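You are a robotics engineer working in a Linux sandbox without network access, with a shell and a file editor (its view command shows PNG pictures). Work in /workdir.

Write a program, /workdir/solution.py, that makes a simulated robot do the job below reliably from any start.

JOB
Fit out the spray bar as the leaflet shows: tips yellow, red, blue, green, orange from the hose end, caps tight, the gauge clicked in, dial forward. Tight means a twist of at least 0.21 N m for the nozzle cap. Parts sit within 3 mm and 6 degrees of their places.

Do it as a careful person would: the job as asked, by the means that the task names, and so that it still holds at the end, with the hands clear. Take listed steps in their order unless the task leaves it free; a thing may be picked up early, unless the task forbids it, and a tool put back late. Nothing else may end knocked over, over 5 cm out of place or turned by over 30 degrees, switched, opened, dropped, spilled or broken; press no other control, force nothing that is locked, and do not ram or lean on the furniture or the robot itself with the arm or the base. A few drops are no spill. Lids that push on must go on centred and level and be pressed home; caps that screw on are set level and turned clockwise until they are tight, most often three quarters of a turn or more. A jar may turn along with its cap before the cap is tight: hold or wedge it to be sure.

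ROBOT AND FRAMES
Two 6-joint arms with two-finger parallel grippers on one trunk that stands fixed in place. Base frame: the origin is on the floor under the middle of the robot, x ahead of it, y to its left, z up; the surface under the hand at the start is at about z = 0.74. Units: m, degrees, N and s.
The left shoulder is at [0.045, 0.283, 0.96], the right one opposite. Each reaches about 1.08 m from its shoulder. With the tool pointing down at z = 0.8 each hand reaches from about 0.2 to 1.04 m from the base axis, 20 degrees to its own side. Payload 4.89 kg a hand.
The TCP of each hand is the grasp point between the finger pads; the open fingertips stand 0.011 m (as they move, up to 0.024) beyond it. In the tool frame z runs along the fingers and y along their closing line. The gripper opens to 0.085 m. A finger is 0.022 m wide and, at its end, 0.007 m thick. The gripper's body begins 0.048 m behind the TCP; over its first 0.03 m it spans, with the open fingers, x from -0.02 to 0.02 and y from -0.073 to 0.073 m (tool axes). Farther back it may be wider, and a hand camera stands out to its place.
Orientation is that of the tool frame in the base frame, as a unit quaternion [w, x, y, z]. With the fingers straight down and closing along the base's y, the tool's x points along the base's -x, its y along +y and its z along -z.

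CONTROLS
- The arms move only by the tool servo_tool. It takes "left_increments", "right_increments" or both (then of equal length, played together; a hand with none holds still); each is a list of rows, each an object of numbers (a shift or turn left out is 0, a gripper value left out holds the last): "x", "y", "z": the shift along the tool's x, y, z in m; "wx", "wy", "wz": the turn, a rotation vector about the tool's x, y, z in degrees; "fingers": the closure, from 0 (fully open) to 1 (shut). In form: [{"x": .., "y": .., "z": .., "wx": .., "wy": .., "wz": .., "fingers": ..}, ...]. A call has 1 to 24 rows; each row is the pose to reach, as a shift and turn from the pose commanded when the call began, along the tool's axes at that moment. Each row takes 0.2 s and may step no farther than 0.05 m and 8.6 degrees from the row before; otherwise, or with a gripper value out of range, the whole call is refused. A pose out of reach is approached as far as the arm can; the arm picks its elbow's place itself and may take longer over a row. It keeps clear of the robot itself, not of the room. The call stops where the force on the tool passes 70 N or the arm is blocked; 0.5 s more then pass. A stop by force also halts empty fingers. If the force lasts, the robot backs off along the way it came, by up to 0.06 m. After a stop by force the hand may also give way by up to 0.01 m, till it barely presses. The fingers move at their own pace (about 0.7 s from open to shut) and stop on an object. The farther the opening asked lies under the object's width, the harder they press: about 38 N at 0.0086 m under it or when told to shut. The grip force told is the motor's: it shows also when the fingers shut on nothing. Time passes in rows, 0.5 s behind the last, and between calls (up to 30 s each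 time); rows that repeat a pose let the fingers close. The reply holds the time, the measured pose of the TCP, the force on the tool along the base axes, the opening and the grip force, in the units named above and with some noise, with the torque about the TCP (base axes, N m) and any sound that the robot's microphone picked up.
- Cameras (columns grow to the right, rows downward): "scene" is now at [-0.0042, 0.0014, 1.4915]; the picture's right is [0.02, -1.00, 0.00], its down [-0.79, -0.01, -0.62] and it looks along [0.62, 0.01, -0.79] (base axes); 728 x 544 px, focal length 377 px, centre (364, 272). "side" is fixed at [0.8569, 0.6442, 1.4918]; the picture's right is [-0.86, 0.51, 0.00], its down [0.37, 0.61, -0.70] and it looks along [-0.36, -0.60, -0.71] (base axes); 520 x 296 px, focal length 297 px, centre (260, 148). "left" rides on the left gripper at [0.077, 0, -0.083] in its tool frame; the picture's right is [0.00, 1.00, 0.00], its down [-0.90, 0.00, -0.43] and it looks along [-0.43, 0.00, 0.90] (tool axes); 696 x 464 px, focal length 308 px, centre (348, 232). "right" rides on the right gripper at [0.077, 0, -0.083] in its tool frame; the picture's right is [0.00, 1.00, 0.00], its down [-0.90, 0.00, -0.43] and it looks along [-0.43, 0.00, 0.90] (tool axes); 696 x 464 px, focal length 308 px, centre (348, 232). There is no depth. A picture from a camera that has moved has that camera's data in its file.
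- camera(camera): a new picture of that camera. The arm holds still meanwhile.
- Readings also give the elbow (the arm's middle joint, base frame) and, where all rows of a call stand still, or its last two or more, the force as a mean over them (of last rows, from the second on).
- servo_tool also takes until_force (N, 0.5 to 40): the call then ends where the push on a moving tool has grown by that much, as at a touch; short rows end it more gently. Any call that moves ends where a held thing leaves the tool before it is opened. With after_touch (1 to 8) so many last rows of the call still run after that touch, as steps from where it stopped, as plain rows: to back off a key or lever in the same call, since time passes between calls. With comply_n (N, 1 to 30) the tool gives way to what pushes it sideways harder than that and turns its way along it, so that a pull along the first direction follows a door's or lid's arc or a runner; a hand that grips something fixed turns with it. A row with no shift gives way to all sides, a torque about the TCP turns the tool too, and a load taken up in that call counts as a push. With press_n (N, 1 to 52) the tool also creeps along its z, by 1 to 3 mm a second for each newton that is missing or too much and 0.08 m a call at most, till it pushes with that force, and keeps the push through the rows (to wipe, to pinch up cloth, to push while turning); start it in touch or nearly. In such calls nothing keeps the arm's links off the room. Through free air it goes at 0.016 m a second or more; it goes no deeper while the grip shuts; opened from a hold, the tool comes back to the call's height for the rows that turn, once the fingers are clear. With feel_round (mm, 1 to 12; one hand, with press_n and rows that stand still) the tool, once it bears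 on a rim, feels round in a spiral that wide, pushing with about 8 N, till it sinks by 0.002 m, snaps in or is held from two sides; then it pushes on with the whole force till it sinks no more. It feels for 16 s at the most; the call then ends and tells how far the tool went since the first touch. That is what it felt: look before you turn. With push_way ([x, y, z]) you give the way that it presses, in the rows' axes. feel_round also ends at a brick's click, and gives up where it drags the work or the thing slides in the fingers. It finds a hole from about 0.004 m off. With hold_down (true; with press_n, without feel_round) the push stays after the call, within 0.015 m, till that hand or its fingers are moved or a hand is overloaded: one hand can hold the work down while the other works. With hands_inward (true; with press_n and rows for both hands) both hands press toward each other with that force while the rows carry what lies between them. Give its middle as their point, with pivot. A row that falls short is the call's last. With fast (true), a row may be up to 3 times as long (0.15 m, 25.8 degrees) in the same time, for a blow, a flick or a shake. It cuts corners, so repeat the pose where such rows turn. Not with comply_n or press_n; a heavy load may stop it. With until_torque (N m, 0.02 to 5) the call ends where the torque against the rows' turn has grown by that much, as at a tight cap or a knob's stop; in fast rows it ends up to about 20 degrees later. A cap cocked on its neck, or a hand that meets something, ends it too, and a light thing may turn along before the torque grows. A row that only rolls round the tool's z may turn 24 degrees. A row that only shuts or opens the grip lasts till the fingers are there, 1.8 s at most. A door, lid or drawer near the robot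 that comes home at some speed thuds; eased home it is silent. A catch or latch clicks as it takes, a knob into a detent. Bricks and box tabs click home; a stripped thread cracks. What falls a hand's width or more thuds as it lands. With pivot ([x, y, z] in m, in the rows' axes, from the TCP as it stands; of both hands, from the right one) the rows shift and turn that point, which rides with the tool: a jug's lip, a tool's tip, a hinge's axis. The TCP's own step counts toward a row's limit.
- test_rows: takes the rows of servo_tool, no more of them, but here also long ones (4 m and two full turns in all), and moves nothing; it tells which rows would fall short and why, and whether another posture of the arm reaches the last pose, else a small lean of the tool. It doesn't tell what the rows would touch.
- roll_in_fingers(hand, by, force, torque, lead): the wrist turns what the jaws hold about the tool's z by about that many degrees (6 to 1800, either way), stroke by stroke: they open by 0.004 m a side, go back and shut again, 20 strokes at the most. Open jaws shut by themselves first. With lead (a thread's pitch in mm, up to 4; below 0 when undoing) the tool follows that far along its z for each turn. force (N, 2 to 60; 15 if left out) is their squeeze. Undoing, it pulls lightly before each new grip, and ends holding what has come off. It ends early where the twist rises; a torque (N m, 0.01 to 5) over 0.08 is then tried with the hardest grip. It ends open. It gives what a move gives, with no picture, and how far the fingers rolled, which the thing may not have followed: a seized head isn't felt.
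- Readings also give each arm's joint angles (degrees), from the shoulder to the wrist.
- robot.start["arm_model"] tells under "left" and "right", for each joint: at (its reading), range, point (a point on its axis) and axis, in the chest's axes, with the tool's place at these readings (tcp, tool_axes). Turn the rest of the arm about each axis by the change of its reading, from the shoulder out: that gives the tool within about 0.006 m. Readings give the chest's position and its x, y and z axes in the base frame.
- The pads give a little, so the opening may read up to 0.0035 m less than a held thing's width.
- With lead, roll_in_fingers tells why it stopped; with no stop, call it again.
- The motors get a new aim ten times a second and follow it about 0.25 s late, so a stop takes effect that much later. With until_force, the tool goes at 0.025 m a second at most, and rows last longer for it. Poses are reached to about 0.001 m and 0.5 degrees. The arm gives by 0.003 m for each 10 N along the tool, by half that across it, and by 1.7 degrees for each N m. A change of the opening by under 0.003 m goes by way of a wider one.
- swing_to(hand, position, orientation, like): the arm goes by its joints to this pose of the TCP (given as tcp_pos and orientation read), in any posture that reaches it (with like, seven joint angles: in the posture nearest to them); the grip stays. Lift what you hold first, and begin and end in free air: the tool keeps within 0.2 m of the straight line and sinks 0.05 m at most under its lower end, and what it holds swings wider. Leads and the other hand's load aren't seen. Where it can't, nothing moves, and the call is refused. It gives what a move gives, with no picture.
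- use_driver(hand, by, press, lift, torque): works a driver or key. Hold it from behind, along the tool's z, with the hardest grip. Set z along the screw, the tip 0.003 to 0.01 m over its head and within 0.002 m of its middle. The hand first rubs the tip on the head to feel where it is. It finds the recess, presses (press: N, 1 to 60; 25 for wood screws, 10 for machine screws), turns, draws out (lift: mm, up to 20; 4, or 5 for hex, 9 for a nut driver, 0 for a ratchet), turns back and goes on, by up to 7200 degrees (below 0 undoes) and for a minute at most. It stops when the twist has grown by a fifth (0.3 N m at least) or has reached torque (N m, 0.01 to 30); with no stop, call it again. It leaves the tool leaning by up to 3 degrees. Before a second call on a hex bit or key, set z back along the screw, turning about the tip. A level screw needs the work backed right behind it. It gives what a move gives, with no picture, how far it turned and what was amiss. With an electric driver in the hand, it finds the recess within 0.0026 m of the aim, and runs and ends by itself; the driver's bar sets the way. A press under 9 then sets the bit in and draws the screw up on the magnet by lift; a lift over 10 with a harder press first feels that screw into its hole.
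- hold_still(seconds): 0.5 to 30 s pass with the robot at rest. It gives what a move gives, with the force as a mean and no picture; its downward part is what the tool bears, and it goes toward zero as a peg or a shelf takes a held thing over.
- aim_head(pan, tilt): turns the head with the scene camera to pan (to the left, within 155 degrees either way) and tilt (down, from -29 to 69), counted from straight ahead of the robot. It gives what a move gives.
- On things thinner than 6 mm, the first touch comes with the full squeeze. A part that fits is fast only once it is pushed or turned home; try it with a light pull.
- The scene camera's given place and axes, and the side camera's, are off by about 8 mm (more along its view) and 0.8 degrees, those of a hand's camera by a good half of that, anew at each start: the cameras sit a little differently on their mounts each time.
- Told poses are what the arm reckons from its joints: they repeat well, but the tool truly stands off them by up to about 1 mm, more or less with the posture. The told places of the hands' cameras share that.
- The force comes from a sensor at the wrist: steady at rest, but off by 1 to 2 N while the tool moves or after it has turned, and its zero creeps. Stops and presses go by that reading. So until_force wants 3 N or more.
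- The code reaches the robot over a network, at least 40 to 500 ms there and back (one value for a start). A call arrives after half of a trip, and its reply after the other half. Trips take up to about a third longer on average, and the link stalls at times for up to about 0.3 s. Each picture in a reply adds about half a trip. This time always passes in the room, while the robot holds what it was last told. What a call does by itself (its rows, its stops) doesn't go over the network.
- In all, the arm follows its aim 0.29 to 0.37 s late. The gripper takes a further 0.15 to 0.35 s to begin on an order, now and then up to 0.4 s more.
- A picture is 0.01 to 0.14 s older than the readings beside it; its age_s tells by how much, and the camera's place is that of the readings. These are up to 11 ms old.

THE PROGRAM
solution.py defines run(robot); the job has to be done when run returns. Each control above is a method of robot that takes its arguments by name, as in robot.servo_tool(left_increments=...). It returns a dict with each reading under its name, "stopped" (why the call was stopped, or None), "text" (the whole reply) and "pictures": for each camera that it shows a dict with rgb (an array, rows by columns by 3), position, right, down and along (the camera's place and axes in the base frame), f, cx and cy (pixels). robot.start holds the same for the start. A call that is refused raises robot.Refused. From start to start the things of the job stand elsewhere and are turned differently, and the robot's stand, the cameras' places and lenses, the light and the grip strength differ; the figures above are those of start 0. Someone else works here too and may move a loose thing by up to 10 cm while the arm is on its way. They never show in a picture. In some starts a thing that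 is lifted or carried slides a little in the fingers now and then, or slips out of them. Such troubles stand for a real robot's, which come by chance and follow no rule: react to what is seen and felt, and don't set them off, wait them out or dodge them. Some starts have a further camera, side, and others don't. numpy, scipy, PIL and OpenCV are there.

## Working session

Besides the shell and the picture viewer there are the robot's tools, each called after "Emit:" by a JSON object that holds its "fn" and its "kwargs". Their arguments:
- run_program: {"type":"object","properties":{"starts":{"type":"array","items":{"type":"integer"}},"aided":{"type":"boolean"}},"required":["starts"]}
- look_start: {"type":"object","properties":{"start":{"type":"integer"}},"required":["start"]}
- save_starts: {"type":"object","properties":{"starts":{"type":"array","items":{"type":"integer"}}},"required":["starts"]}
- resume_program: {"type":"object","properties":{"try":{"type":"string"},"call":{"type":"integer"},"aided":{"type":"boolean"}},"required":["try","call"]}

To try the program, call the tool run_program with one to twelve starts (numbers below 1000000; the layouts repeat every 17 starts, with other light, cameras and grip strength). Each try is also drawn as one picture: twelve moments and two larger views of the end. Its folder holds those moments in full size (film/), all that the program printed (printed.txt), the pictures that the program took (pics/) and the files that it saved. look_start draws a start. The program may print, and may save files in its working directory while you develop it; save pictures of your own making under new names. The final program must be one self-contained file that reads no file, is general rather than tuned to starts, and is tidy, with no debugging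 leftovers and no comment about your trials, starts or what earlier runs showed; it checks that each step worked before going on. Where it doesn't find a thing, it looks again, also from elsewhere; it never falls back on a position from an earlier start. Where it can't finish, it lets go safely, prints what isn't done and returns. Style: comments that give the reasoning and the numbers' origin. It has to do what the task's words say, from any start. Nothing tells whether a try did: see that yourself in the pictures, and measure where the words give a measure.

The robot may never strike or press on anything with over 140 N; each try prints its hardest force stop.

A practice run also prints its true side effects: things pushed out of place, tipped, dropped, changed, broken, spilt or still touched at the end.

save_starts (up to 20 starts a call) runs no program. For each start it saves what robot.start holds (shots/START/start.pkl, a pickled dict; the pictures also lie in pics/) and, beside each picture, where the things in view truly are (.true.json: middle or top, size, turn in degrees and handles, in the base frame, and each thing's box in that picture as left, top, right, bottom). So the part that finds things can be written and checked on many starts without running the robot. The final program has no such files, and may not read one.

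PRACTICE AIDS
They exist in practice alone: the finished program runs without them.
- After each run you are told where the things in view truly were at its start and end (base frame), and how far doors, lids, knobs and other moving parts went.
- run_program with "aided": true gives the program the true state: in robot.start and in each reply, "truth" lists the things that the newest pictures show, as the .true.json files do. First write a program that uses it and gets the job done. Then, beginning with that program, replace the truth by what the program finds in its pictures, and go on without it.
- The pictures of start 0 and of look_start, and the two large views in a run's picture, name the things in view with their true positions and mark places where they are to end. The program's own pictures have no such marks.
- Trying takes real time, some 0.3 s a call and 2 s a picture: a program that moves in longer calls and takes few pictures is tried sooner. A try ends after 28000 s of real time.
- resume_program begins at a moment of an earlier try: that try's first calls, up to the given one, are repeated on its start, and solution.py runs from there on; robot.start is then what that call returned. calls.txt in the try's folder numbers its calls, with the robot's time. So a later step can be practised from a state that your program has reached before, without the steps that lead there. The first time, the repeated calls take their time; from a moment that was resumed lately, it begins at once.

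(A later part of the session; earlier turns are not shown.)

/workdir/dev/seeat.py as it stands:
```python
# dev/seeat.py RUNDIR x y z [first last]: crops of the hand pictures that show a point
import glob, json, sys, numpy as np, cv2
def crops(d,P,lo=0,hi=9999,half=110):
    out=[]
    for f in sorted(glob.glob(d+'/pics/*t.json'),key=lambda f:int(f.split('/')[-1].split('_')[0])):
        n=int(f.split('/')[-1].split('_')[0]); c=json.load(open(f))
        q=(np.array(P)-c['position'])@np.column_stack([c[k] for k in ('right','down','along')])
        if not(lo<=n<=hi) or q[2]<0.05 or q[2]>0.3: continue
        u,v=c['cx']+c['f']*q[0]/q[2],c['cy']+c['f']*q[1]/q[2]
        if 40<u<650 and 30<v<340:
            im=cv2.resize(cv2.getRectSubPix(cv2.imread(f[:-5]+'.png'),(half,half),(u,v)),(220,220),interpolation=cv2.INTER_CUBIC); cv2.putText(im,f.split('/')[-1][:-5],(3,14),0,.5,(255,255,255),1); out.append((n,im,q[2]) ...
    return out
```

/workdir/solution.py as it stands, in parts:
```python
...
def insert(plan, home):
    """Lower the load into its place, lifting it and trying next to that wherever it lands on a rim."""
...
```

View /workdir/dev/sheet.png

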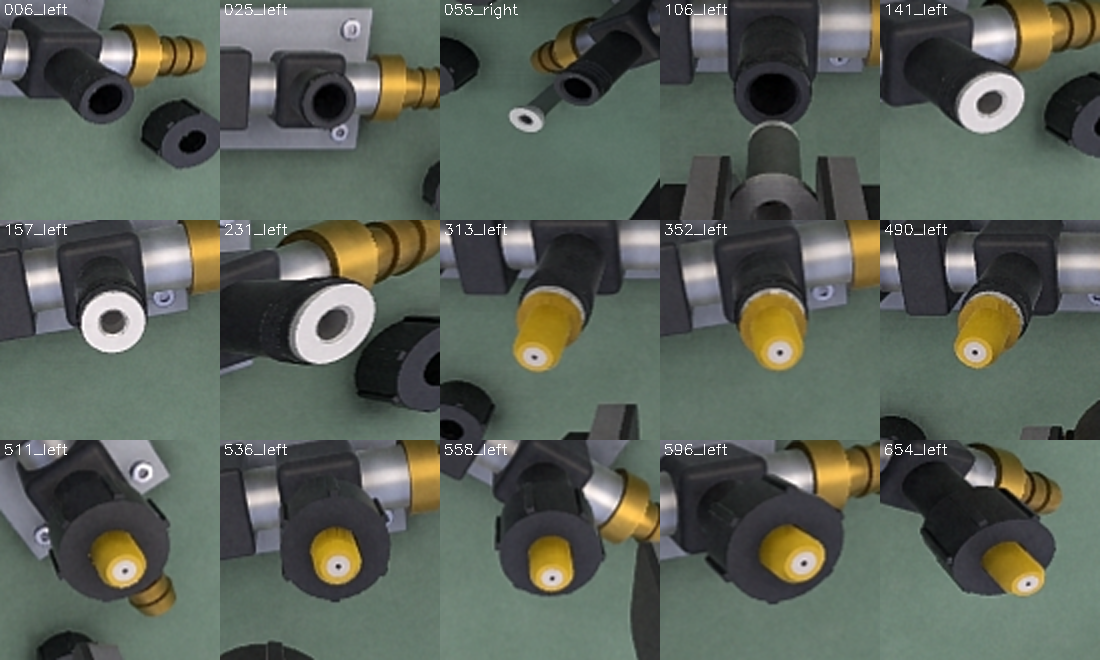

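Emit:
{"fn": "run_program", "kwargs": {"starts": [7012,7013,7014,7015,7016]}}

```text
start 7012: the program ran to its end; ended at 1773 s after 745 calls; force stops 0; side effects: none; picture: runs/047_start7012/film.png
truly, at the start (base frame, m): nozzle strainer middle [0.568, 0.213, 0.754], turned -174.0 degrees; yellow nozzle tip middle [0.768, -0.169, 0.751], turned 94.0 degrees; nozzle strainer middle [0.675, 0.176, 0.754], turned -90.0 degrees; red nozzle tip middle [0.797, 0.248, 0.751], turned 15.0 degrees; nozzle strainer middle [0.561, 0.045, 0.754], turned 39.0 degrees; blue nozzle tip middle [0.506, -0.081, 0.748], turned 69.0 degrees; nozzle strainer middle [0.819, 0.116, 0.754], turned 7.0 degrees; green nozzle tip middle [0.688, -0.025, 0.756], turned -40.0 degrees; nozzle strainer middle [0.59, 0.331, 0.754], turned 150.0 degrees; orange nozzle tip middle [0.55, -0.241, 0.751], turned 120.0 degrees; nozzle cap middle [0.746, 0.345, 0.749], turned -43.0 degrees; nozzle cap middle [0.722, 0.264, 0.749], turned 85.0 degrees; nozzle cap middle [0.849, 0.365, 0.749], turned 48.0 degrees; nozzle cap middle [0.712, -0.255, 0.749], turned -40.0 degrees; nozzle cap middle [0.798, -0.071, 0.749], turned -102.0 degrees; pressure gauge middle [0.812, -0.315, 0.776], turned -11.0 degrees
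truly, at the end (base frame, m): yellow nozzle tip middle [0.715, 0.184, 0.831], turned 152.0 degrees; red nozzle tip middle [0.715, 0.12, 0.831], turned 11.0 degrees; nozzle strainer middle [0.715, -0.075, 0.81], turned 37.0 degrees; blue nozzle tip middle [0.715, 0.055, 0.831], turned 58.0 degrees; nozzle strainer middle [0.714, -0.01, 0.81], turned -4.0 degrees; green nozzle tip middle [0.715, -0.01, 0.831], turned -24.0 degrees; orange nozzle tip middle [0.715, -0.076, 0.831], turned 134.0 degrees; nozzle cap middle [0.715, 0.12, 0.822], turned -68.0 degrees; nozzle cap middle [0.715, 0.055, 0.822], turned -7.0 degrees; nozzle cap middle [0.715, 0.185, 0.822], turned 22.0 degrees; nozzle cap middle [0.715, -0.075, 0.822], turned -35.0 degrees; nozzle cap middle [0.715, -0.01, 0.822], turned -126.0 degrees; pressure gauge middle [0.715, -0.15, 0.828], turned -90.0 degrees
Setback with the yellow tip on neck 1: the yellow tip has slipped out of the fingers
The spray bar is fitted out.

start 7013: the program ran to its end; ended at 1560 s after 704 calls; force stops 0; side effects: none; picture: runs/047_start7013/film.png
truly, at the start (base frame, m): nozzle strainer middle [0.639, 0.34, 0.754], turned 168.0 degrees; yellow nozzle tip middle [0.541, 0.086, 0.751], turned 7.0 degrees; nozzle strainer middle [0.667, 0.087, 0.754], turned 36.0 degrees; red nozzle tip middle [0.535, -0.094, 0.751], turned -32.0 degrees; nozzle strainer middle [0.844, 0.144, 0.754], turned -23.0 degrees; blue nozzle tip middle [0.655, -0.319, 0.751], turned 175.0 degrees; nozzle strainer middle [0.81, 0.094, 0.754], turned 20.0 degrees; green nozzle tip middle [0.662, -0.185, 0.751], turned -24.0 degrees; nozzle strainer middle [0.553, -0.006, 0.754], turned -60.0 degrees; orange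 nozzle tip middle [0.641, -0.111, 0.751], turned -140.0 degrees; nozzle cap middle [0.462, 0.105, 0.749], turned -86.0 degrees; nozzle cap middle [0.731, 0.338, 0.749], turned -70.0 degrees; nozzle cap middle [0.805, 0.331, 0.749], turned -33.0 degrees; nozzle cap middle [0.847, -0.296, 0.749], turned -30.0 degrees; nozzle cap middle [0.812, 0.007, 0.749], turned -26.0 degrees; pressure gauge middle [0.828, -0.135, 0.776], turned -114.0 degrees
truly, at the end (base frame, m): nozzle strainer middle [0.714, 0.185, 0.81], turned 152.0 degrees; yellow nozzle tip middle [0.714, 0.185, 0.831], turned 22.0 degrees; nozzle strainer middle [0.715, -0.011, 0.81], turned 24.0 degrees; red nozzle tip middle [0.715, 0.12, 0.831], turned -1.0 degrees; nozzle strainer middle [0.715, 0.12, 0.81], turned -25.0 degrees; blue nozzle tip middle [0.715, 0.055, 0.831], turned -156.0 degrees; nozzle strainer middle [0.715, 0.055, 0.81], turned 21.0 degrees; green nozzle tip middle [0.715, -0.011, 0.831], turned -13.0 degrees; nozzle strainer middle [0.715, -0.075, 0.81], turned -70.0 degrees; orange nozzle tip middle [0.715, -0.075, 0.831], turned -131.0 degrees; nozzle cap middle [0.715, 0.055, 0.822], turned -99.0 degrees; nozzle cap middle [0.715, 0.185, 0.822], turned -98.0 degrees; nozzle cap middle [0.715, 0.12, 0.822], turned -57.0 degrees; nozzle cap middle [0.715, -0.075, 0.822], turned -25.0 degrees; nozzle cap middle [0.715, -0.01, 0.822], turned -61.0 degrees; pressure gauge middle [0.715, -0.15, 0.828], turned -90.0 degrees
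Setback with the gauge in the coupler: the gauge is no longer where it was seen
The spray bar is fitted out.

start 7014: the program ran to its end; ended at 1666 s after 716 calls; force stops 0; side effects: none; picture: runs/047_start7014/film.png
truly, at the start (base frame, m): nozzle strainer middle [0.605, -0.177, 0.754], turned -60.0 degrees; yellow nozzle tip middle [0.721, -0.136, 0.751], turned 134.0 degrees; nozzle strainer middle [0.764, -0.13, 0.754], turned -60.0 degrees; red nozzle tip middle [0.613, -0.329, 0.751], turned -111.0 degrees; nozzle strainer middle [0.477, -0.366, 0.754], turned 9.0 degrees; blue nozzle tip middle [0.498, -0.432, 0.751], turned -101.0 degrees; nozzle strainer middle [0.602, -0.087, 0.747], turned -31.0 degrees; green nozzle tip middle [0.475, -0.175, 0.751], turned -133.0 degrees; nozzle strainer middle [0.74, -0.061, 0.754], turned 140.0 degrees; orange nozzle tip middle [0.736, -0.477, 0.751], turned -50.0 degrees; nozzle cap middle [0.619, 0.088, 0.749], turned -107.0 degrees; nozzle cap middle [0.492, -0.152, 0.749], turned -23.0 degrees; nozzle cap middle [0.46, -0.049, 0.749], turned 101.0 degrees; nozzle cap middle [0.819, -0.615, 0.749], turned 22.0 degrees; nozzle cap middle [0.573, -0.601, 0.749], turned -126.0 degrees; pressure gauge middle [0.793, -0.397, 0.776], turned -26.0 degrees
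truly, at the end (base frame, m): nozzle strainer middle [0.665, -0.31, 0.81], turned -77.0 degrees; yellow nozzle tip middle [0.665, -0.115, 0.831], turned 144.0 degrees; nozzle strainer middle [0.665, -0.245, 0.81], turned -72.0 degrees; red nozzle tip middle [0.665, -0.18, 0.831], turned -99.0 degrees; nozzle strainer middle [0.665, -0.375, 0.81], turned 4.0 degrees; blue nozzle tip middle [0.665, -0.245, 0.831], turned -82.0 degrees; nozzle strainer middle [0.665, -0.18, 0.81], turned 153.0 degrees; green nozzle tip middle [0.665, -0.31, 0.831], turned -166.0 degrees; nozzle strainer middle [0.665, -0.115, 0.81], turned 150.0 degrees; orange nozzle tip middle [0.665, -0.375, 0.831], turned -49.0 degrees; nozzle cap middle [0.665, -0.115, 0.822], turned -134.0 degrees; nozzle cap middle [0.665, -0.245, 0.822], turned -48.0 degrees; nozzle cap middle [0.665, -0.18, 0.822], turned 65.0 degrees; nozzle cap middle [0.665, -0.375, 0.822], turned 27.0 degrees; nozzle cap middle [0.665, -0.31, 0.822], turned -110.0 degrees; pressure gauge middle [0.665, -0.45, 0.828], turned -90.0 degrees
The spray bar is fitted out.

start 7015: the program ran to its end; ended at 1715 s after 767 calls; force stops 0; side effects: none; picture: runs/047_start7015/film.png
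truly, at the start (base frame, m): nozzle strainer middle [0.803, 0.176, 0.754], turned -116.0 degrees; yellow nozzle tip middle [0.599, 0.164, 0.751], turned -34.0 degrees; nozzle strainer middle [0.588, 0.504, 0.754], turned -176.0 degrees; red nozzle tip middle [0.467, -0.04, 0.751], turned 54.0 degrees; nozzle strainer middle [0.615, 0.304, 0.754], turned 92.0 degrees; blue nozzle tip middle [0.737, 0.243, 0.751], turned 48.0 degrees; nozzle strainer middle [0.747, 0.01, 0.754], turned 27.0 degrees; green nozzle tip middle [0.517, 0.318, 0.751], turned 133.0 degrees; nozzle strainer middle [0.685, 0.36, 0.754], turned -32.0 degrees; orange nozzle tip middle [0.588, -0.033, 0.763], turned 93.0 degrees; nozzle cap middle [0.695, 0.467, 0.749], turned -64.0 degrees; nozzle cap middle [0.816, 0.528, 0.749], turned -12.0 degrees; nozzle cap middle [0.793, 0.277, 0.749], turned 175.0 degrees; nozzle cap middle [0.638, -0.17, 0.749], turned 99.0 degrees; nozzle cap middle [0.542, -0.172, 0.749], turned -31.0 degrees; pressure gauge middle [0.547, -0.236, 0.776], turned 14.0 degrees
truly, at the end (base frame, m): nozzle strainer middle [0.665, 0.09, 0.81], turned -113.0 degrees; yellow nozzle tip middle [0.665, 0.285, 0.831], turned -8.0 degrees; red nozzle tip middle [0.665, 0.22, 0.831], turned 75.0 degrees; blue nozzle tip middle [0.665, 0.156, 0.831], turned 47.0 degrees; nozzle strainer middle [0.665, 0.025, 0.81], turned 23.0 degrees; green nozzle tip middle [0.664, 0.09, 0.831], turned 115.0 degrees; orange nozzle tip middle [0.665, 0.025, 0.831], turned 97.0 degrees; nozzle cap middle [0.665, 0.22, 0.822], turned -111.0 degrees; nozzle cap middle [0.665, 0.285, 0.822], turned -50.0 degrees; nozzle cap middle [0.665, 0.155, 0.822], turned 148.0 degrees; nozzle cap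 middle [0.665, 0.09, 0.822], turned 125.0 degrees; nozzle cap middle [0.665, 0.025, 0.822], turned -84.0 degrees; pressure gauge middle [0.665, -0.05, 0.828], turned -90.0 degrees
Setback with the strainer in neck 3: the strainer is no longer where it was seen
Setback with the strainer in neck 3: the strainer is no longer where it was seen
The spray bar is fitted out.

start 7016: the program ran to its end; ended at 1552 s after 715 calls; force stops 0; side effects: none; picture: runs/047_start7016/film.png
truly, at the start (base frame, m): nozzle strainer middle [0.712, 0.204, 0.754], turned -61.0 degrees; yellow nozzle tip middle [0.734, -0.184, 0.751], turned -107.0 degrees; nozzle strainer middle [0.68, 0.272, 0.754], turned 176.0 degrees; red nozzle tip middle [0.718, 0.003, 0.751], turned -49.0 degrees; nozzle strainer middle [0.626, -0.201, 0.754], turned -112.0 degrees; blue nozzle tip middle [0.723, -0.288, 0.751], turned 75.0 degrees; nozzle strainer middle [0.562, 0.046, 0.754], turned -79.0 degrees; green nozzle tip middle [0.776, -0.132, 0.751], turned 152.0 degrees; nozzle strainer middle [0.7, 0.163, 0.754], turned -94.0 degrees; orange nozzle tip middle [0.539, -0.326, 0.751], turned -40.0 degrees; nozzle cap middle [0.785, 0.231, 0.749], turned 133.0 degrees; nozzle cap middle [0.796, 0.029, 0.749], turned -169.0 degrees; nozzle cap middle [0.756, -0.087, 0.749], turned 9.0 degrees; nozzle cap middle [0.755, -0.216, 0.749], turned -53.0 degrees; nozzle cap middle [0.417, -0.157, 0.749], turned 81.0 degrees; pressure gauge middle [0.555, -0.407, 0.776], turned 57.0 degrees
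truly, at the end (base frame, m): nozzle strainer middle [0.665, 0.02, 0.81], turned -120.0 degrees; yellow nozzle tip middle [0.665, 0.085, 0.831], turned -37.0 degrees; nozzle strainer middle [0.665, 0.085, 0.81], turned 164.0 degrees; red nozzle tip middle [0.665, 0.02, 0.831], turned -61.0 degrees; nozzle strainer middle [0.665, -0.175, 0.81], turned -101.0 degrees; blue nozzle tip middle [0.665, -0.044, 0.831], turned 94.0 degrees; nozzle strainer middle [0.665, -0.11, 0.81], turned -109.0 degrees; green nozzle tip middle [0.664, -0.11, 0.831], turned -160.0 degrees; nozzle strainer middle [0.665, -0.044, 0.81], turned -128.0 degrees; orange nozzle tip middle [0.664, -0.175, 0.831], turned -105.0 degrees; nozzle cap middle [0.665, 0.085, 0.822], turned 117.0 degrees; nozzle cap middle [0.665, 0.02, 0.822], turned -177.0 degrees; nozzle cap middle [0.665, -0.045, 0.822], turned -25.0 degrees; nozzle cap middle [0.665, -0.175, 0.822], turned -65.0 degrees; nozzle cap middle [0.665, -0.11, 0.822], turned 64.0 degrees; pressure gauge middle [0.665, -0.25, 0.828], turned -90.0 degrees
Setback with the cap on neck 1: the cap is no longer where it was seen
Setback with the cap on neck 1: the cap is no longer where it was seen
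The spray bar is fitted out.
```

```bash
cd /workdir && python3 -c "
import sys; sys.path.insert(0,'/workdir/dev')
from seeat import *
rows=[]
for d,x,y0 in (('runs/047_start7012',0.715,0.185),('runs/047_start7015',0.665,0.285)):
    a=[];b=[]
    for k in range(5):
        c=crops(d,[x,y0-0.065*k,0.824])
        def white(im):
            m=im[70:150,70:150].astype(int); return ((m.min(2)>190)&(np.ptp(m,axis=2)<35)).sum()
        a.append(max(c,key=lambda t:white(t[1]))[1]); b.append(c[-1][1])
    rows+= [np.hstack(a),np.hstack(b)]
cv2.imwrite('dev/sheet2.png',np.vstack(rows))
"; md5sum solution.py; grep -nE "open\(|imwrite|pickle|truth|np\.load|imread|DEV" solution.py
```

```text
cf18173a3afab5026ae5af03028c80ae  solution.py
```

View /workdir/dev/sheet2.png

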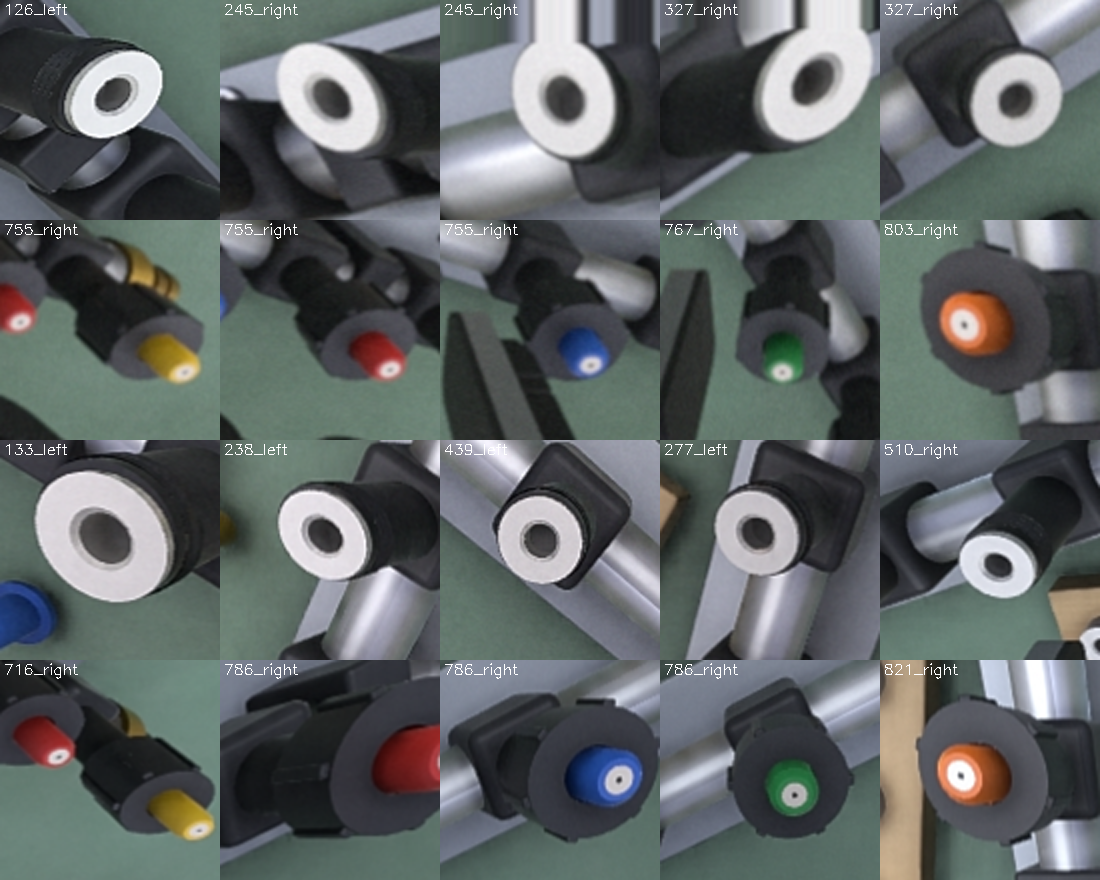

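View /workdir/runs/047_start7012/film.png

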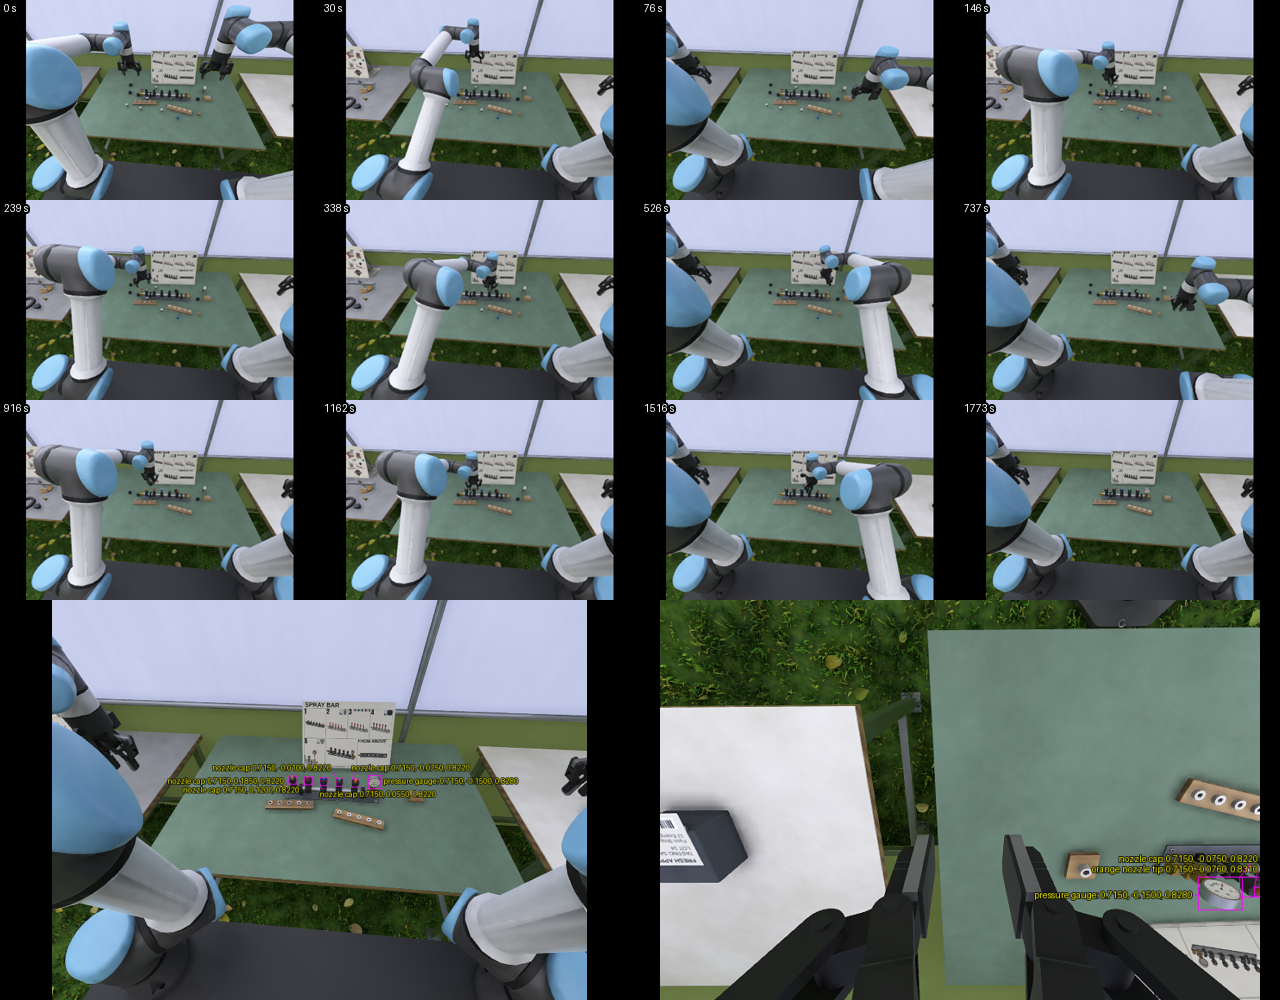

